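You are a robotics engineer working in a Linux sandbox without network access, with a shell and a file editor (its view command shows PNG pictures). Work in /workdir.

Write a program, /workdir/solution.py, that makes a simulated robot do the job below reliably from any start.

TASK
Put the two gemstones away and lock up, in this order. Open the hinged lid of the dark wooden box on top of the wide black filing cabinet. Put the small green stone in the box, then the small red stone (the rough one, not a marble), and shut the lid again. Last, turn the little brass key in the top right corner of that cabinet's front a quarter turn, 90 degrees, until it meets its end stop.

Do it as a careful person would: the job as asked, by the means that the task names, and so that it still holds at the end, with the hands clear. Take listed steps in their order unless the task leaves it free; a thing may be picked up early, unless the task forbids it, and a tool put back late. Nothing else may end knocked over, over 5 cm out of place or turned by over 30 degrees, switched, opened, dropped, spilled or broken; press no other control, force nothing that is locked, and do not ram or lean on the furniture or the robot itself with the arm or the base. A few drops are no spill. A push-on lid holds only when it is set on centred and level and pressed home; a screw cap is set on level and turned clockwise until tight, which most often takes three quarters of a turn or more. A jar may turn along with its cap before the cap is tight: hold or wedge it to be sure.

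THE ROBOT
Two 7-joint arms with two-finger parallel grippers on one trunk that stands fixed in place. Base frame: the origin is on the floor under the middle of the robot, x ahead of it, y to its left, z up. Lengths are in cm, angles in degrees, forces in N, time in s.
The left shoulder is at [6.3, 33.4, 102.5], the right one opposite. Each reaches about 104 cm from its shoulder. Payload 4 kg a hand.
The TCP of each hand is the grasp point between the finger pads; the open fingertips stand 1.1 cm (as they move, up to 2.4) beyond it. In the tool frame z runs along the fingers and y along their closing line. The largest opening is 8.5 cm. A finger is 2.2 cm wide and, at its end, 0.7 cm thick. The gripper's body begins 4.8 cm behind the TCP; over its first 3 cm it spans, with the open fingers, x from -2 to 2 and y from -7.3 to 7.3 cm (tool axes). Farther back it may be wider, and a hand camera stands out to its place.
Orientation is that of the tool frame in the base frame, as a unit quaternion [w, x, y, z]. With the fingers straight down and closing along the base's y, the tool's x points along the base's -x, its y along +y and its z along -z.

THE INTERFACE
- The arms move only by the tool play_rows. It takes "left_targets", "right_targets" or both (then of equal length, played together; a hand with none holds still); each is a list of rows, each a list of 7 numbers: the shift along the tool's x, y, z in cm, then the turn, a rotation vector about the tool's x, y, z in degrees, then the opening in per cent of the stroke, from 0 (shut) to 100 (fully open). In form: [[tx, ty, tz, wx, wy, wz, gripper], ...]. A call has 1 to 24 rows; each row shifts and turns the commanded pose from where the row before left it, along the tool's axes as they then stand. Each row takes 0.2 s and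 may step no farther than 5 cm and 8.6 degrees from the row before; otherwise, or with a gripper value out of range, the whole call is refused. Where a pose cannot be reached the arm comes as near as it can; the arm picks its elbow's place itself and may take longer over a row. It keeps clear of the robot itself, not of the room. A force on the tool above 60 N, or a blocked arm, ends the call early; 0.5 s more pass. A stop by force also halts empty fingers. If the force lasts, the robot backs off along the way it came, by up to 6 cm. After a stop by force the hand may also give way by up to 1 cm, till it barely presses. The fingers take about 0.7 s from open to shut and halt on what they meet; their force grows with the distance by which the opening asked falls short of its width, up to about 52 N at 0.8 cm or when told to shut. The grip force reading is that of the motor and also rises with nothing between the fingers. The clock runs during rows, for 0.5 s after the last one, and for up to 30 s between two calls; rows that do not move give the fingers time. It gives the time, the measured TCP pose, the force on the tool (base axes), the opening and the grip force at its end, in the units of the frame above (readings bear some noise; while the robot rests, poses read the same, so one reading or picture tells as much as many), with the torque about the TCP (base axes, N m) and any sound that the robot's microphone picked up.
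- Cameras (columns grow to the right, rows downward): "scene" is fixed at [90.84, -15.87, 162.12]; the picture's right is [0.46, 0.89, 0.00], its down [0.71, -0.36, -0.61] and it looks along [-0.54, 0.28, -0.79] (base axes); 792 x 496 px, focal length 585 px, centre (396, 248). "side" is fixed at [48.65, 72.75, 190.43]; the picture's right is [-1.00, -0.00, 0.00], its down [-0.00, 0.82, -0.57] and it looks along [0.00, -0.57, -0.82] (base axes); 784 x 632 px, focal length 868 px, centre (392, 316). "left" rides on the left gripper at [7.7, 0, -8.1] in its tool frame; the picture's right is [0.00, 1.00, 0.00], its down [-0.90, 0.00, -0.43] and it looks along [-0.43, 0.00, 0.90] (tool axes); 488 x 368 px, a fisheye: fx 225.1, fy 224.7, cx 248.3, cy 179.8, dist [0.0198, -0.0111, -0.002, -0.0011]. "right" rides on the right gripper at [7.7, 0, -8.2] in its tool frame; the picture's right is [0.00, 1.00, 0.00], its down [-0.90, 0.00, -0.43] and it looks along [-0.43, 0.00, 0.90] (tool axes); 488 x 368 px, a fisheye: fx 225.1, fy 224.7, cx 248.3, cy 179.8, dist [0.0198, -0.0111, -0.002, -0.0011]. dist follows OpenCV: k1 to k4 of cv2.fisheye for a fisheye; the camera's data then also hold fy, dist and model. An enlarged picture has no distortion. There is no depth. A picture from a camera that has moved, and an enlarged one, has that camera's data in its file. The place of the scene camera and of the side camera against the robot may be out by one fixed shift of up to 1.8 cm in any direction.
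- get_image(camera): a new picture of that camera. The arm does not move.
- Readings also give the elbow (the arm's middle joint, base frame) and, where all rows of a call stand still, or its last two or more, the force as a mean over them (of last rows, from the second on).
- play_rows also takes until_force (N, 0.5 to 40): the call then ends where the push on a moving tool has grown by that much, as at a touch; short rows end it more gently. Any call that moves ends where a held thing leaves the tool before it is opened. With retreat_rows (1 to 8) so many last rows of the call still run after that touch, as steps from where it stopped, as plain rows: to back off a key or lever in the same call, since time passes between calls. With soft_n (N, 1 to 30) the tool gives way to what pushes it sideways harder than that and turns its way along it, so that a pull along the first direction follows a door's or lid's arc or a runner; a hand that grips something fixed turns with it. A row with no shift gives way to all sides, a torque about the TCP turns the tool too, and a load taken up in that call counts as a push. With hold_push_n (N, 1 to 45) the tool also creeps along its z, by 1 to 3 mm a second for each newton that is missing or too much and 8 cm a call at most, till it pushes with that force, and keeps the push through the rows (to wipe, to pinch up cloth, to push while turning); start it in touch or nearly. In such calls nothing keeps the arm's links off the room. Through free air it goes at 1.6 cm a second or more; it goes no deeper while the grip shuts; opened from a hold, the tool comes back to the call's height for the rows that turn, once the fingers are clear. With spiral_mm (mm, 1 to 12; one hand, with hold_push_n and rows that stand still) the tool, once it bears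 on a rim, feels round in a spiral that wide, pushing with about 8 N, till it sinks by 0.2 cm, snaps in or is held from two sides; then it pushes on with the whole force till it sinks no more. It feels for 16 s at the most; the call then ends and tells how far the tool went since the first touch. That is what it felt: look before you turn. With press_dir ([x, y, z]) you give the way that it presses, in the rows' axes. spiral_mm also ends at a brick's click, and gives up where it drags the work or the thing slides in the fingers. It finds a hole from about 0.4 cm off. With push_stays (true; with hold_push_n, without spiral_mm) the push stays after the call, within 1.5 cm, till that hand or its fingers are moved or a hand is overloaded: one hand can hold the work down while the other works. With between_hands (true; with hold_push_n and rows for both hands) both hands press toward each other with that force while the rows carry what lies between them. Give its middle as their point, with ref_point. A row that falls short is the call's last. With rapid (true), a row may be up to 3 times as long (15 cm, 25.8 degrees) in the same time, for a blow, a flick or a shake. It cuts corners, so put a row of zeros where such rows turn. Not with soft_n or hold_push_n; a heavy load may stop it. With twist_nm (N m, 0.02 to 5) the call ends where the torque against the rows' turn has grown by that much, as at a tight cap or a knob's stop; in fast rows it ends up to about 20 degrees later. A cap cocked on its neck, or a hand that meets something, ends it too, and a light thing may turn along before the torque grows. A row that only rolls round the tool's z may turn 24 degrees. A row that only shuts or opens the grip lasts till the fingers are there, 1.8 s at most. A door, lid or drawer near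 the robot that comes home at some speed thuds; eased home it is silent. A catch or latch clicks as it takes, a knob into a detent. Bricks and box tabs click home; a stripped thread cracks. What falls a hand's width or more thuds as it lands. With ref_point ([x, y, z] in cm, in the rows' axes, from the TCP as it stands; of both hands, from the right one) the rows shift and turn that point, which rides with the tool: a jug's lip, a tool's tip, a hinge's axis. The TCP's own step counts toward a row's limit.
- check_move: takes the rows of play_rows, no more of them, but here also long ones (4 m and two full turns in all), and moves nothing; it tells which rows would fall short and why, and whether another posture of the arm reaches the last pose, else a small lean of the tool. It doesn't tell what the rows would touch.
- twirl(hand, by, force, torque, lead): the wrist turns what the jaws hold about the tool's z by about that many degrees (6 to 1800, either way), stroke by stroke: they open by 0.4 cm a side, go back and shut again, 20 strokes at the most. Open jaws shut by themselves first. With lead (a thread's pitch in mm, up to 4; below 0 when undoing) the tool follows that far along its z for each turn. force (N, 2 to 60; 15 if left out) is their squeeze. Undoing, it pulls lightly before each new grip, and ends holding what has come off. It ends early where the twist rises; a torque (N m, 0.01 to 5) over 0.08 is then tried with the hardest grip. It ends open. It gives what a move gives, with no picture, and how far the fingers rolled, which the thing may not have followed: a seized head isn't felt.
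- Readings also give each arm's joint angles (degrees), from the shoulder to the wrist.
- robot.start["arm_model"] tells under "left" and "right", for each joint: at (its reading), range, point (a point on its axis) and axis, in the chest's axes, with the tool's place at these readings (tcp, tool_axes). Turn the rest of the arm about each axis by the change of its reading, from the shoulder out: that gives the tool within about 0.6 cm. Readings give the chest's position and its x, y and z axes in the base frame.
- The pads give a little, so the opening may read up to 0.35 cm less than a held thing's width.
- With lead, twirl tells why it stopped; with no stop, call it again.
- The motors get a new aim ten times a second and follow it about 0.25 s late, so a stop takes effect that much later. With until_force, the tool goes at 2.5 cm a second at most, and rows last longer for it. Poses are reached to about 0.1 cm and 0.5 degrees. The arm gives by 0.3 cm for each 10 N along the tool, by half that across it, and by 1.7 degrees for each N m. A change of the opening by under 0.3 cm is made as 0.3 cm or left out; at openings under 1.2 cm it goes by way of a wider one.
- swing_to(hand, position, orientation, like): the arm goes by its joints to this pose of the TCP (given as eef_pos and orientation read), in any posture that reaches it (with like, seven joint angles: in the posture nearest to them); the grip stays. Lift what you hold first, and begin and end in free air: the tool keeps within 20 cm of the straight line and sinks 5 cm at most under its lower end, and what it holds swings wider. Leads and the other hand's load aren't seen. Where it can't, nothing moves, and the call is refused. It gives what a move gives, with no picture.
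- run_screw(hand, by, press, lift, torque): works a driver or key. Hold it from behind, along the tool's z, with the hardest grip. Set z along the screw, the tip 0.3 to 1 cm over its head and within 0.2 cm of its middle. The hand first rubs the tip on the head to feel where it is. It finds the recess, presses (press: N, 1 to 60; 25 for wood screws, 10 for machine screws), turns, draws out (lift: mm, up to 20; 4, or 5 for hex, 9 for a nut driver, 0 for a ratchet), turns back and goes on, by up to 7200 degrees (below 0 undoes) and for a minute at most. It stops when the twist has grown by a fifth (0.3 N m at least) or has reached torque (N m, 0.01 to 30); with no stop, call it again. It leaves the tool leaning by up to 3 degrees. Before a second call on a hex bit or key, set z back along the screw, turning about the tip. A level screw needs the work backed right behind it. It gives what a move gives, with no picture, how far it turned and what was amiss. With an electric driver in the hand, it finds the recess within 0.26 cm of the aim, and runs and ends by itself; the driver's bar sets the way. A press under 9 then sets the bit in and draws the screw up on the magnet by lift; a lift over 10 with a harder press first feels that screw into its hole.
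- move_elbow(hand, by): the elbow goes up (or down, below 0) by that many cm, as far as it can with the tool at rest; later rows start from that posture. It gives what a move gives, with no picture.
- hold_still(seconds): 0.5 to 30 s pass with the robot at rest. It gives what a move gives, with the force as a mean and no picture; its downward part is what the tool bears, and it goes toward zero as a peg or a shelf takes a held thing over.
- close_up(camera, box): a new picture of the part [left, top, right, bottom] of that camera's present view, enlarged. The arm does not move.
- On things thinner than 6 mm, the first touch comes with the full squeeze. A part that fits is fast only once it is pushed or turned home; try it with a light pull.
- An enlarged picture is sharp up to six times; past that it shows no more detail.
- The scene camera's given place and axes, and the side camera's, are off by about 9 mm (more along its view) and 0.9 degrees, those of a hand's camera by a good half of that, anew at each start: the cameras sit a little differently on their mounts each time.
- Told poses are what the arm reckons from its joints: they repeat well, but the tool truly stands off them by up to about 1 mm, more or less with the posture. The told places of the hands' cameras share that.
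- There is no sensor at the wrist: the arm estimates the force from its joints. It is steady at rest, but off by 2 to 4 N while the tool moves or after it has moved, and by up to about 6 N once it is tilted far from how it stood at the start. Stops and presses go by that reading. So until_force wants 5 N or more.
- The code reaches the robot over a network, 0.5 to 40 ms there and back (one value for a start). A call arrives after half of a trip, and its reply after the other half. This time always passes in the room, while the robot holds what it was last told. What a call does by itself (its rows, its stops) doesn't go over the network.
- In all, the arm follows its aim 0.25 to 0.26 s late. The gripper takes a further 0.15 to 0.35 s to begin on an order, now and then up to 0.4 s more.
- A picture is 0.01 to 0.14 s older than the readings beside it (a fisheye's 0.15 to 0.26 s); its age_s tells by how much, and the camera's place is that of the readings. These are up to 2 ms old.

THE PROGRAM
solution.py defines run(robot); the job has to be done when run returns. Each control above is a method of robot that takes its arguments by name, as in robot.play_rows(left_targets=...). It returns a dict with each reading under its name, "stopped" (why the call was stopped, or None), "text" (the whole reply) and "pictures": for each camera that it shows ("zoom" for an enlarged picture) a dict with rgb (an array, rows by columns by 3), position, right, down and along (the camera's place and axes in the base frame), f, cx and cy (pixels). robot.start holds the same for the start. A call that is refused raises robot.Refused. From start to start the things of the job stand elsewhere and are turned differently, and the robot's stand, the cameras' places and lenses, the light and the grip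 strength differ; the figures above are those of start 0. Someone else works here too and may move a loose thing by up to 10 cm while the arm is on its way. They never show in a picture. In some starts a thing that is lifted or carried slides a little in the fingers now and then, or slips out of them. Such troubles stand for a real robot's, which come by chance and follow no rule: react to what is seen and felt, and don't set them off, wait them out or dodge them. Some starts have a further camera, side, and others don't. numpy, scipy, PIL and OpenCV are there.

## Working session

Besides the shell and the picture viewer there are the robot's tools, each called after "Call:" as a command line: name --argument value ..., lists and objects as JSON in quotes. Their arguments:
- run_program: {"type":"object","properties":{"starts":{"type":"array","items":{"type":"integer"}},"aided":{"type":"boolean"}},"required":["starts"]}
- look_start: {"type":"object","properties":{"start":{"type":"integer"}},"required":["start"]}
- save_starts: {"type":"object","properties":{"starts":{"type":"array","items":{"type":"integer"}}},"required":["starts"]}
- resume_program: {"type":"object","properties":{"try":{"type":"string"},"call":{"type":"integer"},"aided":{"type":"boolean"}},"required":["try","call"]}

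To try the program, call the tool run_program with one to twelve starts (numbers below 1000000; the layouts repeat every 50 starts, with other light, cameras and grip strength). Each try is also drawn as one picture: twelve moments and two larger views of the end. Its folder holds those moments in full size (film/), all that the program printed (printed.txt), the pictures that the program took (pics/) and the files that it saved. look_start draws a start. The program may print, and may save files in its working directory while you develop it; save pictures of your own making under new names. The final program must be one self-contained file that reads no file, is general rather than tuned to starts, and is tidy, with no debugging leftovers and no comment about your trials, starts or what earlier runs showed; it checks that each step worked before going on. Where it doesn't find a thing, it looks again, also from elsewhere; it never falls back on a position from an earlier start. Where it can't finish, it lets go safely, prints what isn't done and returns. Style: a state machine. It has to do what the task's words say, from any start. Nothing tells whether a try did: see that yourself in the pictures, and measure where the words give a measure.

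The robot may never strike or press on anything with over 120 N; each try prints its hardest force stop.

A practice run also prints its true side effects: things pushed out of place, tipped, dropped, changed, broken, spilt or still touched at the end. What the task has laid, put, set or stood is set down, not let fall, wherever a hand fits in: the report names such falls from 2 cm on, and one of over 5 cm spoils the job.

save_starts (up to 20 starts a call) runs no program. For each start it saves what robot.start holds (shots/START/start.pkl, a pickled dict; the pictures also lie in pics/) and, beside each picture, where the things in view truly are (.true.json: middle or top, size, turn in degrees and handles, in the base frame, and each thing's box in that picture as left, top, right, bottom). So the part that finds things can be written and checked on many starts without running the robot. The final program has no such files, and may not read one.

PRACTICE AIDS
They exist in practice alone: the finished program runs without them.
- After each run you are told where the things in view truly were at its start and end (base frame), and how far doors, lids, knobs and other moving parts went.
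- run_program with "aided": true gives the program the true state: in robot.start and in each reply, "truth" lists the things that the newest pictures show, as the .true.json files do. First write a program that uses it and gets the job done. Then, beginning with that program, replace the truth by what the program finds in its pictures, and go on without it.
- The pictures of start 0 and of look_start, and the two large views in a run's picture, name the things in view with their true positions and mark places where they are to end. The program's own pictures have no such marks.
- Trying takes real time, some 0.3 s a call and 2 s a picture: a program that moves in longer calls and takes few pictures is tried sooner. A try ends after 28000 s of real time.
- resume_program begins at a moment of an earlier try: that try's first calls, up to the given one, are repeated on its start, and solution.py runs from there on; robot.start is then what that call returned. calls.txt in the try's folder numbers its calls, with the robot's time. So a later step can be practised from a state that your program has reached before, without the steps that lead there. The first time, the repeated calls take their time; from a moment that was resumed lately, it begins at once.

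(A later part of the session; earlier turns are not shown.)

```bash
cd /workdir && cat src/20_planning.py
```

```text
# ---------------------------------------------------------------- planning

@dataclass
class Plan:
    poses: np.ndarray       # the path, from the stand-off on
    joints: np.ndarray      # the posture at its beginning
    cost: float
    gap: float = 0.0        # the opening on the way in
    detail: object = None   # what else its planner has to tell


def cheapest(plans):
    return min((plan for plan in plans if plan), key=lambda plan: plan.cost, default=None)


def pick_path(arm, paths, costs, solids, tries=240):
    """Of many tool paths, the cheapest that the arm can follow in one posture; its index is the detail."""
    chain = arm.chain
    costs = np.where(chain.stretch(paths).max(1) < 0, costs + arm.whim(len(costs)), np.inf)
    order = [i for i in np.argsort(costs)[:tries] if np.isfinite(costs[i])]
    best = None
    for begin in range(0, len(order), 30):
        if best and best.cost < costs[order[begin]] + 0.5:
            break
        seeds = arm.seeds()
        index = np.repeat(order[begin:begin + 30], len(seeds))
        joints, miss = chain.inverse(paths[index, 0], np.tile(seeds, (len(index) // len(seeds), 1)), 24, pull=0.5)
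        index, joints = index[miss < 0.1], joints[miss < 0.1]
        if not len(index):
            continue
        postures, miss = chain.track(paths[index], joints)
        margin = chain.margin(postures).min(1)
        jump = np.abs(np.diff(postures, axis=1)).max((1, 2), initial=0)
        bend = np.abs(postures[..., 5]).min(1)
        room = clearance(*chain.link_balls(postures), solids + chain.trunk).min(1)
        total = (costs[index] + 3 * shortage(margin, 25) ** 2 + 2 * shortage(bend, 25) + 4 * shortage(room, 4) ** 2
                 + (postures[:, 0, 5] < 0) + np.abs(joints - arm.joints).sum(1) / 350)
        total[(miss > 0.1) | (margin < 8) | (jump > 40) | (room < 0.7)] = np.inf
        i = total.argmin()
        if np.isfinite(total[i]) and (not best or total[i] < best.cost):
            best = Plan(paths[index[i]], joints[i], total[i], detail=index[i])
    return best


def stand_off(pose, distances, way=None):
    """Poses that lead up to a pose: along the tool, or along a given way."""
    way = -pose[..., :3, 2] if way is None else way
    return shift(np.asarray(distances, float)[:, None] * way[..., None, :]) @ pose[..., None, :, :]


@dataclass
class Pinch:
    """A hold on the tab by its two ends, on which the hand pivots while the lid swings.

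    The pitch is the hand's angle about the hinge, from the lid's normal towards the tab; the lean
    tips the hand along the hinge; bite is how far the pads reach past the pivot, across and along them.
    """
    roll: float
    lean: float
    pitches: tuple
    pivot: tuple
    bite: tuple
    outward = 0.0

    def gap(self):
        return 2 * TAB_HALF[1] * np.cos(np.radians(self.lean)) + 0.6 * abs(np.sin(np.radians(self.lean)))

    def openings(self):
        """On the way to the tab, and while it is held."""
        return self.gap() + 1.2, self.gap() - 0.2

    def in_lid(self, part):
        """The tool's pose in the lid's frame at this part of the swing."""
        pitch = self.pitches[0] + part * (self.pitches[1] - self.pitches[0])
        depth = fingertip(self.gap()) - self.bite[1] - TAB_HALF[1] * abs(np.sin(np.radians(self.lean)))
        across = (PAD_HALF_WIDTH - self.bite[0]) * np.cos(np.radians(self.roll))
        return (shift(self.pivot) @ spin(Y, pitch) @ spin(X, self.lean) @ hand_down(self.roll, 0)
                @ shift([across, 0, -depth]))


@dataclass
class Fork:
    """The tab lies loosely between the pads, one above it and one below; yaw is about the lid's normal."""
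    roll: float
    yaw: float
    outward = 1.0

    def gap(self):
        return 1.3

    def openings(self):
        return 1.7, self.gap()

    def in_lid(self, part):
        side = np.sign(self.yaw)
        corner = [2 * LID_HALF[0] + 0.22, 0.9 * side * np.cos(np.radians(2 * self.yaw)), TAB_MIDDLE[2]]
        return (shift(corner + 0 * part[:, None]) @ spin(Z, self.yaw) @ along(Y, -side * PAD_HALF_WIDTH)
                @ spin(Y, -90.0) @ spin(Z, self.roll) @ along(Z, -fingertip(self.gap())))


def swing_path(hold, box, target, count):
    """By two stand-offs to the tab, round the hinge to the target angle, and off the tab again."""
    parts = np.linspace(0, 1, count)
    lids = box.lid_frame(box.angle + parts * (target - box.angle))
    swing = lids @ hold.in_lid(parts)
    ways = unit(hold.outward * lids[:, :3, 0] - swing[:, :3, 2])
    near, away = stand_off(swing[0], [3.5], ways[0]), stand_off(swing[-1], [4.5], ways[-1])
    return np.concatenate([stand_off(near[0], [7], unit(ways[0] + Z)), near, swing, away])


def eased_swing(hold, box, target):
    """The swing in fine steps, which get very short where the lid comes home. While the lid stands up,
    a pinch bears down on the hinge a little, so that the loose box is not lifted."""
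    angles = np.linspace(box.angle, target or 6.0, 25)[1:]
    if not target:
        angles = np.append(angles, np.linspace(5.0, 0.0, 16))
    sink = (1 - hold.outward) * 0.1 * np.clip((angles - 30) / 40, 0, 1)
    return box.lid_frame(angles) @ along(X, -sink) @ hold.in_lid((angles - box.angle) / (target - box.angle))


@functools.lru_cache(maxsize=None)
def firmest_pinches(lean):
    """For each pair of pitches, the pinch with the deepest bite that keeps the pads off the lid between them."""
    pitches = np.array([-42, -38, -34, -29, -22, -12, 0, 12, 24, 40, 56, 72, 88, 102, 114, 124, 133, 141, 148.0])
    pivots = ((14.76, 0.0, 0.41), (14.87, 0.0, 0.51), (14.87, 0.0, 0.31))
    holds = list(itertools.product(pivots, itertools.product(*[(0.14, 0.22, 0.3, 0.4, 0.55, 0.8)] * 2)))
    x, y, z = grid(np.linspace(-1, 1, 15), (-1, 1), np.linspace(-1, 1, 25))
    rim = np.stack([x, y, z], -1)[(abs(x) == 1) | (z == 1)]
    lid, free, firmness = Block(shift(LID_MIDDLE), LID_HALF), [], []
    for pivot, bite in holds:
        pinch = Pinch(0.0, lean, (0, 1), pivot, bite)
        points = np.concatenate([apply(pad.frame, rim * pad.half) for pad in pads(pinch.gap())])
        poses, links = pinch.in_lid(pitches), hand_balls(round(pinch.openings()[0], 1), fingers=False)
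        free.append(np.minimum(lid.distance(apply(poses, points)).min(1), hand_clearance(poses, links, [lid])) > 0.1)
        firmness.append(min(bite) + 0.1 * max(bite) + TAB_MIDDLE[0] + TAB_HALF[0] - pivot[0])
    blocked = np.cumsum(np.pad(~np.array(free), ((0, 0), (1, 0))), 1)
    found = []
    for i, j in itertools.product(range(len(pitches)), repeat=2):
        scores = np.where(blocked[:, max(i, j) + 1] == blocked[:, min(i, j)], firmness, 0)
        if scores.max() > 0:
            found.append((scores.max(), Pinch(0.0, lean, (pitches[i], pitches[j]), *holds[scores.argmax()])))
    return found


def tab_holds(swing):
    """All holds that suit a swing of the lid by this angle, each with its cost."""
    for roll, yaw in itertools.product((90.0, -90.0), (15, 30, 45, 58, 68, 76, 82, 86)):
        for side in (1, -1):
            yield 1.0 + np.sin(np.radians(2 * yaw)) ** 2 + (yaw > 80), Fork(roll, side * yaw)
    for lean, roll in itertools.product((0, 10, -10, 19, -19, 26, -26), (0.0, 180.0)):
        for firmness, pinch in firmest_pinches(abs(lean)):
            pivoting = (pinch.pitches[1] - pinch.pitches[0]) / swing
            if -0.15 <= pivoting <= 1.4:
                cost = 12 * shortage(firmness, 0.8) ** 2 + (lean / 17) ** 2 + abs(pivoting)
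                yield cost, replace(pinch, roll=roll, lean=lean)


def plan_lid(arm, scene, targets):
    """A hold that takes the lid to one of the target angles, each of which comes with a handicap."""
    box, solids, best = scene.box, scene.solids(lid=False), None
    for target, handicap in targets:
        if best and best.cost < handicap + 2:
            break
        costs, holds = zip(*tab_holds(target - box.angle))
        paths = np.array([swing_path(hold, box, target, 9) for hold in holds])
        costs = handicap + np.array(costs) + 8 * np.maximum(paths[:, :, 2, 2].max(1), 0)
        costs[arm.chain.stretch(paths).max(1) > 0] = np.inf
        to_lid = np.linalg.inv(box.lid_frame(np.linspace(box.angle, target, 9)))
        for rank, i in enumerate(np.argsort(costs)):
            if rank > 400 or np.isinf(costs[i]):
                costs[i] = np.inf
                continue
            balls = hand_balls(round(holds[i].openings()[0], 1), fingers=False)
            room = hand_clearance(paths[i], balls, solids).min()
            off_lid = hand_clearance(to_lid @ paths[i, 2:-1], balls, [Block(shift(LID_MIDDLE), LID_HALF)]).min()
            off_box = hand_clearance(paths[i], hand_balls(round(holds[i].gap(), 1)), [box.body(Walls)]).min()
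            costs[i] += 5 * shortage(room, 2.0) ** 2 + 2 * shortage(off_lid, 0.6) ** 2
            if room < 0.05 or off_lid < 0.05 or off_box < 0.05:
                costs[i] = np.inf
        plan = pick_path(arm, paths, costs, solids)
        if plan:
            hold = holds[plan.detail]
            best = cheapest([best, replace(plan, gap=hold.openings()[0], detail=(hold, target))])
    return best


def stone_grasps(stone, top, heading, tilt):
    """Tool poses that hold a lying stone, with the fingertips just off the cabinet's top."""
    tip = fingertip(stone.breadth(heading + 90))
    sine, cosine = np.sin(np.radians(tilt)), np.cos(np.radians(tilt))
    slide = np.clip(0.8 * np.tan(np.radians(tilt)), -0.6, 0.6)
    depth = (stone.middle[2] - top - 0.3 - PAD_HALF_WIDTH * abs(sine) + slide * sine) / cosine
    return shift(stone.middle) @ hand_down(heading, tilt) @ shift(np.stack([slide, 0 * tip, depth - tip], -1))


def plan_pick(arm, scene, stone):
    """A way to a lying stone, by which the fingers take it across its narrow side if they can."""
    headings = stone.heading + np.arange(0, 360, 10)
    heading, tilt, spare, upward = grid(headings, np.arange(-50, 51, 10), (2.2, 1.2), (0, 1))
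    grasps = stone_grasps(stone, scene.top(), heading, tilt)
    way = unit(np.where(upward[:, None] > 0, Z, -grasps[:, :3, 2]))
    paths = stand_off(grasps, [9, 6, 3, 1.5, 0], way)
    breadth = stone.breadth(heading + 90)
    gaps = np.round((breadth + spare) * 2) / 2
    others = scene.solids(but=[stone.name], furniture=False) + scene.furniture()[1:]
    room, above = np.full(len(paths), -1.0), np.zeros(len(paths))
    for gap in np.unique(gaps):
        some = (gaps == gap) & (arm.chain.stretch(paths).max(1) < 0)
        room[some] = hand_clearance(paths[some], hand_balls(gap), others).min(1)
        above[some] = hand_clearance(grasps[some], hand_balls(gap, fingers=False), scene.furniture()[:1])
    askew = np.radians(heading - stone.heading)
    costs = (3 * np.sin(2 * askew) ** 2 + 2 * (breadth - stone.width) + 9 * np.maximum(breadth - stone.firm, 0)
             + (tilt / 30) ** 2 + (2.2 - spare) + 6 * shortage(room, 2.0) ** 2 + 0.1 * upward)
    costs[(room < 0.25) | (above < 0.8)] = np.inf
    plan = pick_path(arm, paths, costs, scene.solids())
    return plan and replace(plan, gap=gaps[plan.detail])


def side_step(arm, scene, stone, lift, space):
    """Poses that lift the stone just taken and move it away from the top's edges; with space, also into easy
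    reach and that far from other things. None if there are none."""
    x, y = grid(*[np.arange(-10, 10.1, 2)] * 2)
    asides = np.stack([x, y, 0 * x], -1)[:, None] * np.array([0, 0.25, 0.5, 0.75, 1, 1])[:, None]
    paths = shift(asides + np.outer([0.25, 0.35, 0.45, 0.55, 0.65, 1], lift * Z)) @ arm.pose
    others = scene.solids(but=[stone.name], furniture=False) + scene.furniture()[1:]
    postures, miss = arm.chain.track(paths, np.tile(arm.joints, (len(paths), 1)))
    links = arm.chain.link_balls(postures)
    room = np.minimum(hand_clearance(paths, arm.balls(), others), clearance(*links, others)).min(1)
    middles = apply(paths, place_of(arm.held))[..., None, :]
    free, above = clearance(middles, 0.0, others), clearance(middles[:, -1] + np.outer([0, 8, 16], Z), 0.0, others)
    fits = ((room > 0.2) & (free.min(1) > free[:, 0].clip(0, 2.5) - 0.1)
            & (miss < 0.1) & (arm.chain.margin(postures).min(1) > 5))
    costs = (scene.overhang(place_of(paths[:, -1]), 7) + np.hypot(x, y) / 8 + 5 * shortage(room, 1.5)
             + 0.6 * np.maximum(space - above, 0) + 0.3 * bool(space) * arm.chain.stretch(paths[:, -1]))
    return list(paths[np.where(fits, costs, np.inf).argmin()]) if fits.any() else None


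def stone_sag(poses, stone, held):
    """How far a held stone reaches below its middle; held is its frame in the tool's."""
    upward = (poses @ held)[..., 2, :3]
    return np.linalg.norm(upward * [stone.length / 2, stone.width / 2, STONE_HEIGHT / 2], axis=-1)


def plan_stow(arm, scene, stone, held, gap):
    """A way into the box that brings the held stone as near to its floor as the hand fits; the height that is
    left is the detail."""
    box = scene.box
    floor = box.frame[2, 3] + BOX_FLOOR
    balls = hand_balls(gap + 0.8)
    inside = [other for other in scene.stones if other.stowed and box.holds(other.middle)]
    outer = [solid for solid in scene.solids(but=[each.name for each in scene.stones])
             if not isinstance(solid, Walls) and solid.distance(apply(box.frame, 14 * Z)) < 30]
    away = bearing(place_of(box.frame) - arm.chain.shoulder)

    def rate(values):
        x, y, lift, heading, tilt, lean, upward = values.T
        poses = hand_down(heading, tilt) @ spin(X, lean)
        middle = apply(box.frame, np.stack([x, y, 0 * x], -1).clip(-5, 5))
        middle[:, 2] = floor + stone_sag(poses, stone, held) + np.abs(lift)
        poses = shift(middle - apply(poses, place_of(held))) @ poses
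        way = unit(upward.clip(0, 1)[:, None] * Z - (1 - upward.clip(0, 1))[:, None] * poses[:, :3, 2])
        paths = np.concatenate([stand_off(along(Z, 0.8) @ poses, [13.5, 9, 6, 3, 0], way), poses[:, None]], 1)
        carried = apply(paths, place_of(held))[..., None, :]
        walls = np.minimum(hand_clearance(paths, balls, [box.body(Walls)]),
                           clearance(carried, stone.length / 2 - 0.2, [box.body(Walls), box.lid()])).min(1)
        room = hand_clearance(paths[:, ::2], balls, outer).min(1)
        room = np.minimum(room, hand_clearance(poses, balls, [box.lid()]))
        tips = apply(poses, balls[0])[..., 2].min(1) - 0.36 - floor
        stretch = arm.chain.stretch(paths).max(1)
        spacings = [np.linalg.norm((middle - other.middle)[:, :2], axis=1) for other in inside]
        apart = np.min(spacings or [np.hypot(x, y) * 1.3], 0)
        beside = hand_clearance(poses, balls, [other.solid() for other in inside])
        costs = (2.5 * np.abs(lift) + 5 * shortage(walls, 0.8) ** 2 + 5 * shortage(room, 1.2) ** 2
                 + 1.8 * shortage(tips, 0.3) + (4 if inside else 1.5) * shortage(apart, 4.0)
                 + 0.5 * shortage(beside, 0.3).clip(0, 3) + (tilt / 45) ** 2 + (lean / 30) ** 2
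                 + np.maximum(stretch + 0.8, 0) + 5 * np.maximum(stretch, 0))
        return paths, costs, (walls > 0.25) & (room > 0.3) & (stretch < 0) & (np.abs(lift) < 4)

    found = []
    for heading in heading_of(box.frame) + np.arange(45, 360, 90):
        off = np.radians(heading - away)
        mean = np.array([0, 0, 0.3, heading, 15 * np.cos(off), 15 * np.sin(off), 0.3])
        for effort in (1, 3):
            values, costs = refine(lambda values: rate(values)[1], mean, [2.5, 2.5, effort, 18, 18, 15, 0.4],
                                   rounds=6 + 3 * effort, count=110 * effort, seed=int(heading) % 360)
            paths, costs, fits = rate(values[:60:4])
            found += [(paths[i], costs[i], abs(values[4 * i, 2])) for i in np.flatnonzero(fits)]
            if min((cost for _, cost, _ in found), default=99) < 5:
                break
    if not found:
        return None
    paths, costs, lifts = map(np.array, zip(*found))
    plan = pick_path(arm, paths, costs, scene.solids())
    return plan and replace(plan, gap=gap, detail=lifts[plan.detail])


def box_efforts(arms, scene, frame):
    """How awkward a place is for the box: for opening it and laying a stone in it, and for the stones round it."""
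    shut, gaping = (replace(scene, box=Box(frame, angle)) for angle in (0.0, LID_OPENINGS[0][0]))
    sample = replace(scene.stones[-1], middle=Z * STONE_HEIGHT / 2)
    held = np.linalg.inv(stone_grasps(sample, 0.0, sample.heading, 0.0)) @ sample.frame()
    uses = plan_lid(arms[0], shut, LID_OPENINGS[:2]), plan_stow(arms[0], gaping, sample, held, sample.width)
    picks = [cheapest(plan_pick(arm, gaping, stone) for arm in arms) for stone in scene.lying()]
    return (sum(min(plan.cost, 15) if plan else 15 for plan in uses),
            sum(max(plan.cost - 9, 0) if plan else 30 for plan in picks))


def handier_place(arms, scene):
    """A free place for a box that is hard to reach or that keeps the hands from a stone, or None if it is best
    left alone."""
    frame = scene.box.frame
    using, picking = box_efforts(arms, scene, frame)
    best, least = None, using + picking - 2
    for way in (180.0, 225.0, 135.0, 270.0, 90.0, 315.0)[:6 if picking > 4 else 1]:
        for distance in (4, 6, 8, 10) if least > 5 else ():
            place = along((scene.cabinet @ spin(Z, way))[:3, 0], distance) @ frame
            room = clearance(Box(place).skin(), 0.0, scene.things())
            if room < 1.5 or scene.overhang(place_of(place), 4) > scene.overhang(place_of(frame), 4) + 0.3:
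                break
            effort = sum(box_efforts(arms, scene, place)) + distance / 8 + 3 * shortage(room, 5)
            if effort < least:
                best, least = place, effort
    return best


def plan_slide(arm, scene, goal):
    """A way to slide the shut box to a place, with the spread fingertips pressed on the trailing half of its lid."""
    box, gap = scene.box, 6.0
    centres, radii = hand_balls(gap)
    touch = apply(box.lid().frame, LID_HALF * Z) - 3 * unit(place_of(goal) - place_of(box.frame))
    heading, tilt = grid(bearing(touch - arm.chain.shoulder) + np.arange(-60, 61, 15), np.arange(0, 61, 10))
    poses = hand_down(heading, tilt)
    lowest = (apply(poses, centres)[..., 2] - radii).min(1)
    poses = shift(touch - apply(poses, fingertip(gap) * Z) * [1, 1, 0] - lowest[:, None] * Z) @ poses
    ends = goal @ np.linalg.inv(box.frame) @ poses
    paths = np.concatenate([stand_off(poses, [7, 0.3], Z), stand_off(ends, [0.3, 7], Z)], 1)
    room = hand_clearance(paths, (centres, radii), scene.solids(lid=False)).min(1)
    costs = np.where(room > 0.8, ((tilt - 25) / 30) ** 2 + 4 * shortage(room, 2.5), np.inf)
    plan = pick_path(arm, paths, costs, scene.solids())
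    return plan and replace(plan, gap=gap)


def plan_lay(arm, scene, stone, held, arms):
    """A way to lay the held stone on a free spot of the top, if it can be within reach of all the arms."""
    x, y, heading = grid(np.arange(7, 30, 3.0), np.arange(7, 42, 3.0), np.arange(0, 360, 30.0))
    frames = scene.cabinet @ shift(np.stack([x, y, 0 * x + STONE_HEIGHT / 2], -1)) @ spin(Z, heading)
    paths = stand_off(frames @ np.linalg.inv(held), [8, 4, 0], Z)
    others = scene.solids(but=[stone.name], furniture=False) + scene.furniture()[1:]
    room = hand_clearance(paths[:, ::2], hand_balls(6.0), others).min(1)
    free = clearance(place_of(frames)[:, None] + np.outer([0, 8, 16], Z), 0.0, others)
    far = np.max([np.linalg.norm(place_of(frames) - each.chain.shoulder, axis=1) for each in arms], 0)
    costs = np.where(room > 1, 6 * shortage(free, 10) + 3 * shortage(room, 4) + far / 8, np.inf)
    return pick_path(arm, paths, costs, scene.solids())


def key_poses(key, slope, roll, angles):
    """Tool poses that hold the key's bow while it turns; key is the bow's middle, x into the lock."""
    sine, cosine = np.sin(np.radians(slope)), np.cos(np.radians(slope))
    bite = 0.9
    back = bite * cosine + PAD_HALF_WIDTH * sine - 0.9
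    return (key @ spin(X, angles) @ along(X, -max(back, 0)) @ hand_down(0.0, 90 - slope) @ spin(Z, roll)
            @ along(Z, bite - fingertip(0.3)))


def plan_key(arm, scene, key):
    """A hold on the key's bow; where room is short, the hand leads the bow and the closing fingers turn it."""
    slopes, rolls, leads = grid(np.arange(20, 91, 5), (0.0, 180.0), (0, 15, 30))
    turns = [key_poses(key.frame, slope, roll, np.linspace(min(key.angle + lead, 60), 100, 8))
             for slope, roll, lead in zip(slopes, rolls, leads)]
    paths = np.array([np.concatenate([stand_off(t[0], [6, 3]), t, stand_off(t[-1], [3, 6])]) for t in turns])
    room = hand_clearance(paths, hand_balls(KEY_GAP, fingers=False), scene.solids() + arm.chain.trunk).min(1)
    costs = np.where(room > 0.4, (slopes / 70) ** 2 + 6 * shortage(room, 2.0) ** 2 + rolls / 180 + leads / 8, np.inf)
    plan = pick_path(arm, paths, costs, scene.solids())
    return plan and replace(plan, gap=KEY_GAP, detail=(slopes[plan.detail], rolls[plan.detail], leads[plan.detail]))


def plan_look(arm, scene, points, distance, towards=Z, apart=()):
    """A pose from which the hand's camera sees most of the points from about this far and this side.

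    It keeps away from the places in apart, from which pictures have been taken already.
    """
    rng, count, middle = np.random.default_rng(3), 2500, points.mean(0)
    ways = unit(unit(towards) + 0.33 * rng.standard_normal((count, 3)))
    eyes = middle + ways * distance * rng.uniform(0.8, 1.3, (count, 1))
    poses = hand_down(bearing(middle - arm.chain.shoulder) + rng.uniform(-60, 60, count), rng.uniform(0, 75, count))
    poses = shift(eyes - apply(poses, apply(np.linalg.inv(arm.sight.tool), arm.sight.eye))) @ poses
    keep = arm.chain.stretch(poses) < -0.5
    if not keep.any():
        return None
    poses, eyes, ways = poses[keep], eyes[keep], ways[keep]
    mask = arm.sight.mask(arm.gap, True) if arm.load else arm.sight.open
    inner = np.pad(mask[20:-20, 20:-20], 20)
    seen = arm.sight.at(inner, apply(arm.sight.tool @ np.linalg.inv(poses), points)) > 0.99
    for screen in scene.screens():
        seen &= ~screen.hides(points, eyes[:, None])
    costs = (12 * (1 - seen.mean(1)) + 6 * (1 - ways @ unit(towards))
             + 2 * np.linalg.norm(eyes - middle, axis=1) / distance)
    for eye in apart:
        costs += 6 * shortage(np.linalg.norm(eyes - eye, axis=1), 22)
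    if arm.load:
        costs += scene.overhang(place_of(poses), 9)
    best = np.argsort(costs)[:300]
    room = hand_clearance(poses[best], hand_balls(STROKE), scene.solids() + arm.chain.trunk)
    costs = np.where(room > 3, costs[best] + 3 * shortage(room, 8), np.inf)
    return pick_path(arm, poses[best, None], costs, scene.solids(), tries=90)


def carry_vias(chain, begin, end, top, rate):
    """Postures between two others, sought by where they put the tool: a route low over the top, and a high one."""
    ends = place_of(chain.forward(np.array([begin, end]))[0])
    aside = unit(np.cross(ends[1] - ends[0], Z) + 1e-6 * X)

    def vias(values):
        values = values.reshape(-1, 4)
        joints = begin + values[:, 3:].clip(0, 1) * (end - begin)
        poses = chain.forward(joints)[0]
        poses[:, :3, 3] = values[:, :3]
        return chain.inverse(poses, joints, 4)[0].reshape(-1, 3, 7)

    found = []
    for parts, heights, rounds in (((0.3, 0.6, 0.85), (6, 10, 16), 12), ((0.1, 0.55, 0.95), (25, 33, 30), 7)):
        places = (ends[0] + np.outer(parts, ends[1] - ends[0])) * [1, 1, 0] + np.outer(np.add(heights, top), Z)
        guesses = np.array([np.column_stack([places + np.outer([0.8, 1, 0.6], bow * aside), parts]).ravel()
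                            for bow in range(-18, 19, 3)])
        found.append(refine(lambda values: rate(vias(values)), guesses[rate(vias(guesses)).argmin()],
                            [4, 4, 3, 0.2] * 3, rounds, count=80)[0][0])
    return vias(np.array(found))


def plan_transit(arm, scene, end):
    """Postures to swing through to a posture, clear of everything; a load is kept where a fall would do least harm."""
    chain, begin, rng = arm.chain, arm.joints, np.random.default_rng(2)
    balls, solids, parts = fewer_balls(*arm.balls()), scene.solids() + arm.chain.trunk, np.linspace(0, 1, 11)[1:, None]

    def rooms(joints):
        hand = hand_clearance(chain.forward(joints)[0], balls, solids)
        return np.minimum(hand, clearance(*chain.link_balls(joints), solids))

    def rate(vias):
        routes = np.array([[begin, *some, end] for some in vias])
        joints = (routes[:, :-1, None] + parts * np.diff(routes, axis=1)[:, :, None]).reshape(len(routes), -1, 7)
        joints = np.concatenate([routes[:, :1], joints], 1)
        tool = place_of(chain.forward(joints)[0])
        from_ends = [np.abs(joints - posture).max(-1) for posture in (begin, end)]
        wanted = np.minimum.reduce([np.full(joints.shape[:2], 2.2)] + [r + d / 8 for r, d in zip(at_ends, from_ends)])
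        lack = np.maximum(wanted - rooms(joints), 0).max(1)
        steps = np.linalg.norm(np.diff(tool, axis=1), axis=-1) / 10 + np.abs(np.diff(joints, axis=1)).max(-1) / 60
        if arm.load:
            return lack, (steps * (1 + scene.peril(tool[:, 1:]))).sum(1) + 35 * lack
        return lack, steps.sum(1) + 8 * lack

    at_ends = rooms(np.array([begin, end])) - 0.1
    mean, spread = np.linspace(begin, end, 4)[1:3], np.full((2, 7), 14.0)
    (lack,), (cost,) = rate([mean])
    routes = [(cost - 0.5, lack, [])]
    if arm.load:
        vias = carry_vias(chain, begin, end, scene.top(), lambda vias: rate(vias)[1])
        routes += zip(*rate(vias)[::-1], vias)
    for count in range(13):
        _, lack, best = min(routes, key=lambda route: (route[1] > 1.2, route[0]))
        if count == 12 or lack < (0.3 if arm.load or count > 3 else 1e-9):
            break
        vias = mean + spread * rng.standard_normal((48, 2, 7))
        if count == 0:
            homeward = np.array([1, 1, 1, 1, 0.5, 0.5, 0]) * (arm.ready - mean)
            vias = 0.4 * vias + 0.6 * mean + rng.uniform(0, 1, (48, 1, 1)) * homeward
        vias = np.clip(vias, chain.limits[:, 0] + 10, chain.limits[:, 1] - 10)
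        lacks, costs = rate(vias)
        elite = vias[np.argsort(costs)[:6]]
        mean, spread = elite.mean(0), 0.5 * spread + 0.5 * elite.std(0)
        routes += zip(costs, lacks, vias)
    if lack > 1.2:
        raise Trouble("no clear way for the arm")
    return [*best, end]
```

```bash
cd /workdir && cat src/60_job.py
```

```text
# ---------------------------------------------------------------- the job

class Job:
    """The state machine. Each state is a method that returns the next one, or None at the end."""
    TRIES, STEPS = 5, 70

    def __init__(self, robot):
        self.robot, self.troubles = robot, (Trouble, ValueError, robot.Refused)
        self.right, self.left = self.arms = Arm(robot, "right"), Arm(robot, "left")
        self.right.chain.trunk += self.left.at_rest()
        self.left.chain.trunk += self.right.at_rest()
        self.arm = self.right                       # the arm at work; the other one waits
        self.scene = Scene(stones=[Stone("green", 3.5, 2.8, 2.9, (-0.15, -0.35), on_rock=True),
                                   Stone("red", 4.0, 3.1, 4.2, (0.27, 0.4))])
        self.box_views = []                         # the last look at the whole box
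        self.box_home = None                        # where it stood before it was touched
        self.box_goals = []                         # where it is to be slid, once for each try
        self.way_out = []                           # poses that lead the hand back into the open
        self.key = self.key_stop = None             # the key as last seen, and its angle at the end stop
        self.lid_swings = self.box_slides = self.stone_shifts = 0
        self.box_lost = self.key_turned = False
        self.failures = Counter()

    def run(self):
        state = self.prepare
        for _ in range(self.STEPS):
            try:
                state = state()
            except self.troubles as trouble:
                print(f"{state.__name__}: {trouble}")
                state = self.after_trouble(state)
            if state is None:
                break
        self.finish()

    def after_trouble(self, state):
        """Counts a failure of a state; the more often it has failed, the more its plans are varied."""
        step = state.__name__, len(self.loose_stones())
        self.failures[step] += 1
        self.box_lost = state in (self.prepare, self.survey, self.inspect)
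        for arm in self.arms:
            arm.doubt = 0.8 * (self.failures[step] - 1)
        return self.recover if self.failures[step] < self.TRIES else None

    def loose_stones(self):
        return [stone for stone in self.scene.stones if not stone.stowed]

    # -- moves and looks that the states share

    def best_plan(self, planner, good):
        """The arm for a task, with its plan: the one at work if it is good enough, else the better one."""
        offers = []
        for arm in [self.arm] if self.arm.load else self.arms:
            plan = planner(arm)
            if plan:
                offers.append((plan.cost + (arm is self.left), arm, plan))
                if plan.cost < good:
                    break
        return min(offers, key=lambda offer: offer[0])[1:] if offers else (None, None)

    def go(self, arm, plan):
        """Brings an arm to the beginning of its plan."""
        if not plan:
            raise Trouble("neither arm can get there")
        if arm is not self.arm:
            self.park()
            self.arm = arm
        arm.travel(plan.joints, self.scene)
        if not arm.load:
            arm.grip(plan.gap or STROKE)

    def park(self):
        self.arm.travel(self.arm.ready, self.scene)

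    def withdraw(self):
        if self.way_out:
            poses, self.way_out = self.way_out, []
            self.arm.move(poses)

    def view_of(self, points, distance, towards=Z, apart=()):
        """Takes a camera to where it sees the points well."""
        points, eyes = points.reshape(-1, 3), [view.eye for view in apart]

        def planner(arm):
            return plan_look(arm, self.scene, points, distance, towards, eyes)

        plan = planner(self.arm)
        self.go(*((self.arm, plan) if plan and plan.cost < 9 else self.best_plan(planner, 9)))

    def overview(self, earlier, height=5.0):
        """A new view of the cabinet's top, above all of what the earlier ones did not show."""
        points = over_top(self.scene.cabinet, height, 4.0).reshape(-1, 3)
        if self.scene.box:
            points = points[self.scene.box.body().distance(points) > 1]
        seen = sum((view.sees(points, self.scene.screens()) for view in earlier), np.zeros(len(points), int))
        self.view_of(np.repeat(points, np.where(seen > 0, 1, 4), axis=0), 50, apart=earlier)
        return self.arm.look()

    def refit_box(self, views, earlier=(), angles=()):
        """Measures the box anew from close by; it has to be about where it was."""
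        box = track_box(views, self.scene.box, earlier, angles)
        if box is None:
            raise Trouble("the box is not where it was")
        self.scene.box, self.scene.lid_unsure = box, False
        if not self.lid_swings and not self.box_slides:
            self.box_home = box.frame

    def box_at(self, place):
        off = np.linalg.inv(place) @ self.scene.box.frame
        return np.linalg.norm(place_of(off)) < 2.5 and abs(heading_of(off)) < 15

    def seek_box_goal(self):
        place = handier_place(self.arms, self.scene)
        self.box_goals = [] if place is None else [place] * 2

    def check_stone(self, stone):
        """Makes sure that a stone still lies where it was measured, if the camera can see that place."""
        view = self.arm.look_at(stone.middle, 6)
        if view.sees(plane(shift(stone.middle), *[(-1, 0, 1)] * 2, 0.3), self.scene.screens()).all():
            found = find_stone([view], self.scene, stone)
            if found is None or view.across(found, stone.spot) > 1.1:
                stone.middle = found
                raise Trouble(f"the {stone.name} stone is not where it was")

    def check_load(self):
        if self.arm.gap < 1.2:
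            raise Trouble("the stone is not in the fingers")

    def let_go(self):
        self.arm.grip(self.arm.gap + 0.9)
        self.arm.load = None
        self.withdraw()

    def take_tab(self, arm, hold, target):
        """Goes to the tab, measuring it twice on the way, and shuts the fingers on it; returns the lid's path."""
        views = [arm.look_at(place_of(self.scene.box.tab().frame), 12), arm.picture()]
        self.refit_box(views, self.box_views)
        self.way_out = [arm.pose]
        arm.reach(swing_path(hold, self.scene.box, target, 22)[1:2])
        self.refit_box([*views, arm.look_at(place_of(self.scene.box.tab().frame), 8)], self.box_views)
        path = swing_path(hold, self.scene.box, target, 22)
        arm.check(path[1::2])
        self.way_out.insert(0, path[1])
        arm.reach(path[1:3], step=0.5, until_force=12)
        arm.grip(hold.openings()[1])
        if isinstance(hold, Pinch) and arm.squeeze < 6:
            raise Trouble("the fingers missed the tab")
        return path

    def swing_lid(self, arm, plan):
        """Takes the lid by its tab to the plan's angle."""
        self.go(arm, plan)
        scene, (hold, target) = self.scene, plan.detail
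        path = self.take_tab(arm, hold, target)
        self.lid_swings += 1
        scene.lid_unsure = True
        stopped = arm.move(eased_swing(hold, scene.box, target))
        if stopped:
            x, _, z = apply(np.linalg.inv(scene.box.frame), place_of(arm.pose)) - HINGE
            scene.box = replace(scene.box, angle=np.degrees(np.arctan2(z, x)).clip(0, 100))
            self.way_out = [arm.pose @ along(Z, -4.5)]
            raise Trouble(f"the lid did not follow ({stopped})")
        scene.box = replace(scene.box, angle=float(target))
        self.way_out = [shift(place_of(path[-1]) - place_of(path[-2])) @ arm.pose]
        arm.grip(hold.openings()[0])
        self.withdraw()

    def lay_down(self):
        """Lays a held stone on a free spot of the top."""
        scene, arm, stone = self.scene, self.arm, self.arm.load
        if not stone:
            return
        plan = plan_lay(arm, scene, stone, arm.held, self.arms)
        self.go(arm, plan)
        self.way_out = list(plan.poses[-2::-1])
        arm.move([*plan.poses, along(Z, -0.6) @ plan.poses[-1]], step=0.5, until_force=7)
        self.check_load()
        stone.middle = apply(arm.pose, place_of(arm.held)) * [1, 1, 0] + (scene.top() + STONE_HEIGHT / 2) * Z
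        self.let_go()

    def look_at_key(self, views):
        """Measures the key from two sides, and in the views given; returns all the views."""
        scene = self.scene
        corner = plane(scene.cabinet, (-4.0, -1.0), (1, 4, 8), -2.5)
        for towards in (-0.5 * X - Y + 0.6 * Z, -X + 0.6 * Z):
            self.view_of(corner, 24, towards)
            views = [*views, self.arm.look_at(corner.mean((0, 1)), 7)]
        self.key = find_key(views, scene.cabinet)
        if self.key is None:
            raise Trouble("the key is not in sight")
        return views

    def take_key(self, arm, slope, roll, angle):
        """Shuts the fingers on the key's bow, farther out if they meet its thick shank."""
        for out in (0.0, 0.4, 0.8):
            pose = key_poses(self.key.frame @ along(X, -out), slope, roll, angle)
            self.way_out = list(stand_off(pose, [6]))
            arm.grip(KEY_GAP)
            arm.reach(stand_off(pose, [3]))
            arm.reach([pose], step=0.5, until_force=12)
            arm.grip(0)
            if arm.gap < 0.4:
                break
        if not 0.1 < arm.gap < 0.4:
            raise Trouble("the fingers do not hold the key's bow")

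    def twist_key(self, arm, slope, roll, free_turn):
        """Turns the held key by free_turn, then on in small steps till its stop pries the fingers apart.

        Each move counts from where the hand is, so that it builds up no push against the lock.
        """
        def turned(angles):
            poses = key_poses(self.key.frame, slope, roll, np.array([0.0, *angles]))
            return arm.pose @ np.linalg.inv(poses[0]) @ poses[1:]

        arm.reach(turned(np.linspace(0, free_turn, 18)[1:]), twist_nm=1.5)
        free_gap = arm.gap
        for _ in range(9):
            if arm.move(turned([1.5, 3.0]), twist_nm=1.5) or arm.gap > free_gap + 0.06:
                return
        self.key_stop += 15
        raise Trouble("the key's stop was not felt")

    # -- states

    def prepare(self):
        """Both arms take up their waiting places and check their cameras; they look for the cabinet."""
        views = []
        for arm in self.arms:
            arm.travel(arm.ready, self.scene)
            if arm.sight is None:
                arm.calibrate()
            views += [arm.sight, View(self.robot.start["pictures"][arm.side], arm.mount,
                                      read_pose(self.robot.start, arm.side), cast=arm.sight.cast)]
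        self.scene.cabinet = find_cabinet(views)
        if self.scene.cabinet is None:
            raise Trouble("the cabinet is not in sight")
        return self.survey

    def survey(self):
        """Looks the whole top over, from new places till the box is found."""
        scene, views = self.scene, []
        for count in range(1, 6):
            views.append(self.overview(views))
            if count == 1:
                continue
            if scene.box is None:
                cabinet = find_cabinet(views + [arm.sight for arm in self.arms])
                scene.cabinet = scene.cabinet if cabinet is None else cabinet
            scene.clutter = {"goblet": find_goblet(views, scene), "dish": find_dish(views, scene)}
            box = find_box(views[-3:], scene, (0.0, 60.0, 90.0) if self.lid_swings else (0.0,))
            if box:
                scene.box = box
                for stone in self.loose_stones():
                    stone.middle = None if stone is self.arm.load else find_stone(views, scene, stone)
                return self.inspect
        raise Trouble("the box is not in sight")

    def inspect(self):
        """Looks at the box from above: how its lid stands, and what is in it."""
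        scene, box = self.scene, self.scene.box
        floor = plane(box.frame, *[np.linspace(-5, 5, 4)] * 2, BOX_FLOOR + 1.5).reshape(-1, 3)
        outline = np.concatenate([box.lid().grown(0.5).corners(), box.body().grown(0.5).corners()[::2]])
        self.view_of(np.concatenate([floor, outline]) if box.angle else outline, 34)
        self.box_views = [self.arm.look(), self.arm.picture_of(apply(box.frame, 7 * Z), 12)]
        self.refit_box(self.box_views, angles=(0.0, 45.0, 70.0, 95.0) if self.lid_swings else (0.0,))
        for stone in scene.stones:
            if scene.box.angle and stone.handled and stone is not self.arm.load:
                found = find_stowed(self.box_views, scene.box, stone)
                if found is not None:
                    stone.middle, stone.stowed = found, True
        return self.decide

    def decide(self):
        """Picks the next step by how things stand."""
        angle = self.scene.box.angle
        self.box_goals = [place for place in self.box_goals if not self.box_at(place)]
        if self.arm.load:
            return self.stow_stone
        if self.box_goals:
            return self.shut_lid if angle else self.slide_box
        if self.loose_stones() and not self.lid_swings and not self.box_slides:
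            return self.judge_box
        if self.loose_stones():
            return self.open_lid if angle < 62 or (angle < 86 and self.lid_swings < 2) else self.locate_stone
        if angle:
            return self.shut_lid
        if not self.box_at(self.box_home) and self.box_slides < 8:
            self.box_goals = [self.box_home]
            return self.slide_box
        return None if self.key_turned else self.turn_key

    def judge_box(self):
        """Has a box that stands awkwardly moved a little for the time of the job."""
        self.seek_box_goal()
        return self.slide_box if self.box_goals else self.open_lid

    def slide_box(self):
        """Slides the shut box to its goal, with the fingertips pressed on its lid."""
        place = self.box_goals.pop()
        arm, plan = self.best_plan(lambda arm: plan_slide(arm, self.scene, place), 5)
        self.box_slides += 1
        self.go(arm, plan)
        self.refit_box([arm.look()], self.box_views)
        self.way_out = [plan.poses[0]]
        arm.reach(plan.poses[1:2], step=1.0, until_force=12)
        arm.move([arm.pose] * 7 + [plan.poses[2]], step=0.65, turn=3.0, hold_push_n=12 + 2 * self.box_slides,
                 press_dir=(-Z @ arm.pose[:3, :3]).tolist())
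        self.way_out = [along(Z, 7) @ arm.pose]
        self.scene.box = Box(shift(0.25 * (place_of(self.scene.box.frame) - place_of(place))) @ place)
        arm.move([along(Z, 1.5) @ arm.pose])
        self.withdraw()
        return self.inspect

    def open_lid(self):
        """Opens the lid as wide as an arm can."""
        angle = self.scene.box.angle
        targets = [target for target in LID_OPENINGS if target[0] > angle + 6]
        arm, plan = self.best_plan(lambda arm: plan_lid(arm, self.scene, targets), 5)
        if not plan and angle >= 62:
            self.lid_swings += 1
            return self.decide
        self.swing_lid(arm, plan)
        return self.inspect

    def shut_lid(self):
        """Lowers the lid till it is shut; part of the way first, if no hold reaches all the way."""
        targets = [(0, 0)] + [(angle, 6) for angle in (60, 72) if angle < self.scene.box.angle - 12]
        self.swing_lid(*self.best_plan(lambda arm: plan_lid(arm, self.scene, targets), 5))
        return self.inspect

    def locate_stone(self):
        """Finds the next stone and measures it from above, with the cabinet behind it."""
        scene, stone, views = self.scene, self.loose_stones()[0], []
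        while stone.middle is None:
            if len(views) == 5:
                raise Trouble(f"the {stone.name} stone is not in sight")
            views.append(self.overview(views, height=1.0))
            for missing in [each for each in self.loose_stones() if each.middle is None]:
                missing.middle = find_stone(views, scene, missing)
        outward = unit(stone.middle - apply(scene.cabinet, [25, 25, 0]))
        towards = Z + 0.06 * scene.overhang(stone.middle, 4) * outward
        self.view_of(plane(shift(stone.middle), *[(-2.5, 0, 2.5)] * 2), 26, towards)
        view = self.arm.look_at(stone.middle, 7)
        stone.spot = find_stone([view], scene, stone)
        measured = None if stone.spot is None else measure_stone(view, scene, stone)
        if measured is None:
            stone.middle = None
            raise Trouble(f"the {stone.name} stone is not where it was")
        stone.middle, stone.heading = measured
        return self.pick_stone

    def pick_stone(self):
        """Picks the next stone up, with the arm that can best lay it in the box too."""
        scene, stone = self.scene, self.loose_stones()[0]

        def planner(arm):
            plan = plan_pick(arm, scene, stone)
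            if not plan:
                return None
            stow = plan_stow(arm, scene, stone, np.linalg.inv(plan.poses[-1]) @ stone.frame(), stone.width)
            return replace(plan, cost=plan.cost + (min(stow.cost, 12) if stow else 12))

        arm, plan = self.best_plan(planner, 6)
        if not plan:
            self.seek_box_goal()
        self.go(arm, plan)
        self.check_stone(stone)
        self.way_out = list(plan.poses[2::-1])
        arm.reach(plan.poses[:3])
        arm.reach(plan.poses[3:], step=0.5, until_force=10)
        self.check_stone(stone)
        arm.grip(stone.firm - 0.1)
        arm.held = np.linalg.inv(arm.pose) @ stone.frame()
        if arm.gap > stone.firm and self.stone_shifts < 3:
            return self.shift_stone
        arm.grip(0)
        self.check_load()
        arm.load, stone.middle, stone.handled = stone, None, True
        self.way_out = side_step(arm, scene, stone, 4.5, 0.0) or self.way_out
        self.withdraw()
        self.check_load()
        return self.stow_stone

    def shift_stone(self):
        """Slides a stone that sits askew in the fingers into the open, where it can be taken better."""
        arm, stone = self.arm, self.loose_stones()[0]
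        self.stone_shifts += 1
        path = side_step(arm, self.scene, stone, 0.1, 13.0)
        if path:
            arm.move(path, step=1.0, until_force=12)
            self.way_out = [along(Z, 9) @ arm.pose]
            stone.middle = apply(arm.pose, place_of(arm.held)) - 0.1 * Z
        self.let_go()
        return self.locate_stone

    def stow_stone(self):
        """Sets the held stone down on the floor of the box."""
        scene, arm, stone = self.scene, self.arm, self.arm.load
        plan = plan_stow(arm, scene, stone, arm.held, arm.gap)
        if not plan or plan.detail > 1.8:
            better = plan_stow(self.left if arm is self.right else self.right, scene, stone, arm.held, arm.gap)
            if better and (not plan or better.detail < plan.detail - 0.5) and better.detail < 1.8:
                return self.hand_over
        self.go(arm, plan)
        self.check_load()
        before = scene.box
        self.refit_box([arm.look(), arm.picture_of(apply(before.frame, BOX_HEIGHT * Z), 12)], self.box_views)
        poses = scene.box.frame @ np.linalg.inv(before.frame) @ plan.poses
        self.way_out = list(poses[-3::-1])
        arm.reach(poses[:3])
        self.check_load()
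        arm.move([*poses[3:], along(Z, -0.4 * (plan.detail < 0.3)) @ poses[-1]], step=0.5, until_force=7)
        self.check_load()
        stone.fell = False
        self.let_go()
        return self.inspect

    def hand_over(self):
        """Lays the stone down where both arms reach it."""
        self.lay_down()
        return self.locate_stone

    def turn_key(self):
        """Takes the key by its bow and turns it to its stop."""
        views = self.look_at_key([])
        arm, plan = self.best_plan(lambda arm: plan_key(arm, self.scene, self.key), 9)
        self.go(arm, plan)
        self.key = track_key(views + [arm.look_at(place_of(self.key.frame), 5)], self.key)
        if self.key_stop is None:
            self.key_stop = self.key.angle + KEY_TURN
        slope, roll, lead = plan.detail
        begin = min(self.key.angle + 2 + lead, self.key_stop - 12)
        self.take_key(arm, slope, roll, begin)
        try:
            self.twist_key(arm, slope, roll, self.key_stop - 10 - begin)
        finally:
            self.way_out = [arm.pose @ along(Z, -6)]
        arm.grip(KEY_GAP)
        self.withdraw()
        return self.check_key

    def check_key(self):
        """Looks whether the key stands at its stop."""
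        self.look_at_key([self.arm.look_at(place_of(self.key.frame), 5)])
        if self.key.angle < self.key_stop - 7:
            raise Trouble(f"the key stands {self.key_stop - self.key.angle:.0f} degrees short of its stop")
        self.key_turned = True
        return self.decide

    def recover(self):
        """Frees the hand after trouble, and has things looked at again."""
        arm = self.arm
        arm.settle()
        if arm.load and arm.gap < 1.2:
            arm.load.fell, arm.load = place_of(arm.pose)[2] - self.scene.top() > 4, None
        if not arm.load and self.way_out:
            arm.grip(max(arm.gap + 1.0, arm.asked))
        self.withdraw()
        if self.scene.cabinet is None:
            return self.prepare
        return self.survey if self.box_lost else self.inspect

    def finish(self):
        """Leaves the hands empty and clear, and tells what is not done."""
        for step in (self.recover, self.lay_down, self.park):
            try:
                step()
            except self.troubles as trouble:
                print(f"finish: {trouble}")
        undone = [f"the {stone.name} stone is not in the box" for stone in self.loose_stones()]
        undone += ["the lid is not shut"] * bool(self.scene.box and self.scene.box.angle)
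        undone += ["the box is not back in its place"] * (self.box_home is not None and not self.box_at(self.box_home))
        undone += ["the key is not turned"] * (not self.key_turned)
        undone += [f"the {stone.name} stone was not set down but slipped into the box"
                   for stone in self.scene.stones if stone.stowed and stone.fell]
        print("Not done: " + "; ".join(undone) if undone else "Done.")


def run(robot):
    Job(robot).run()
```

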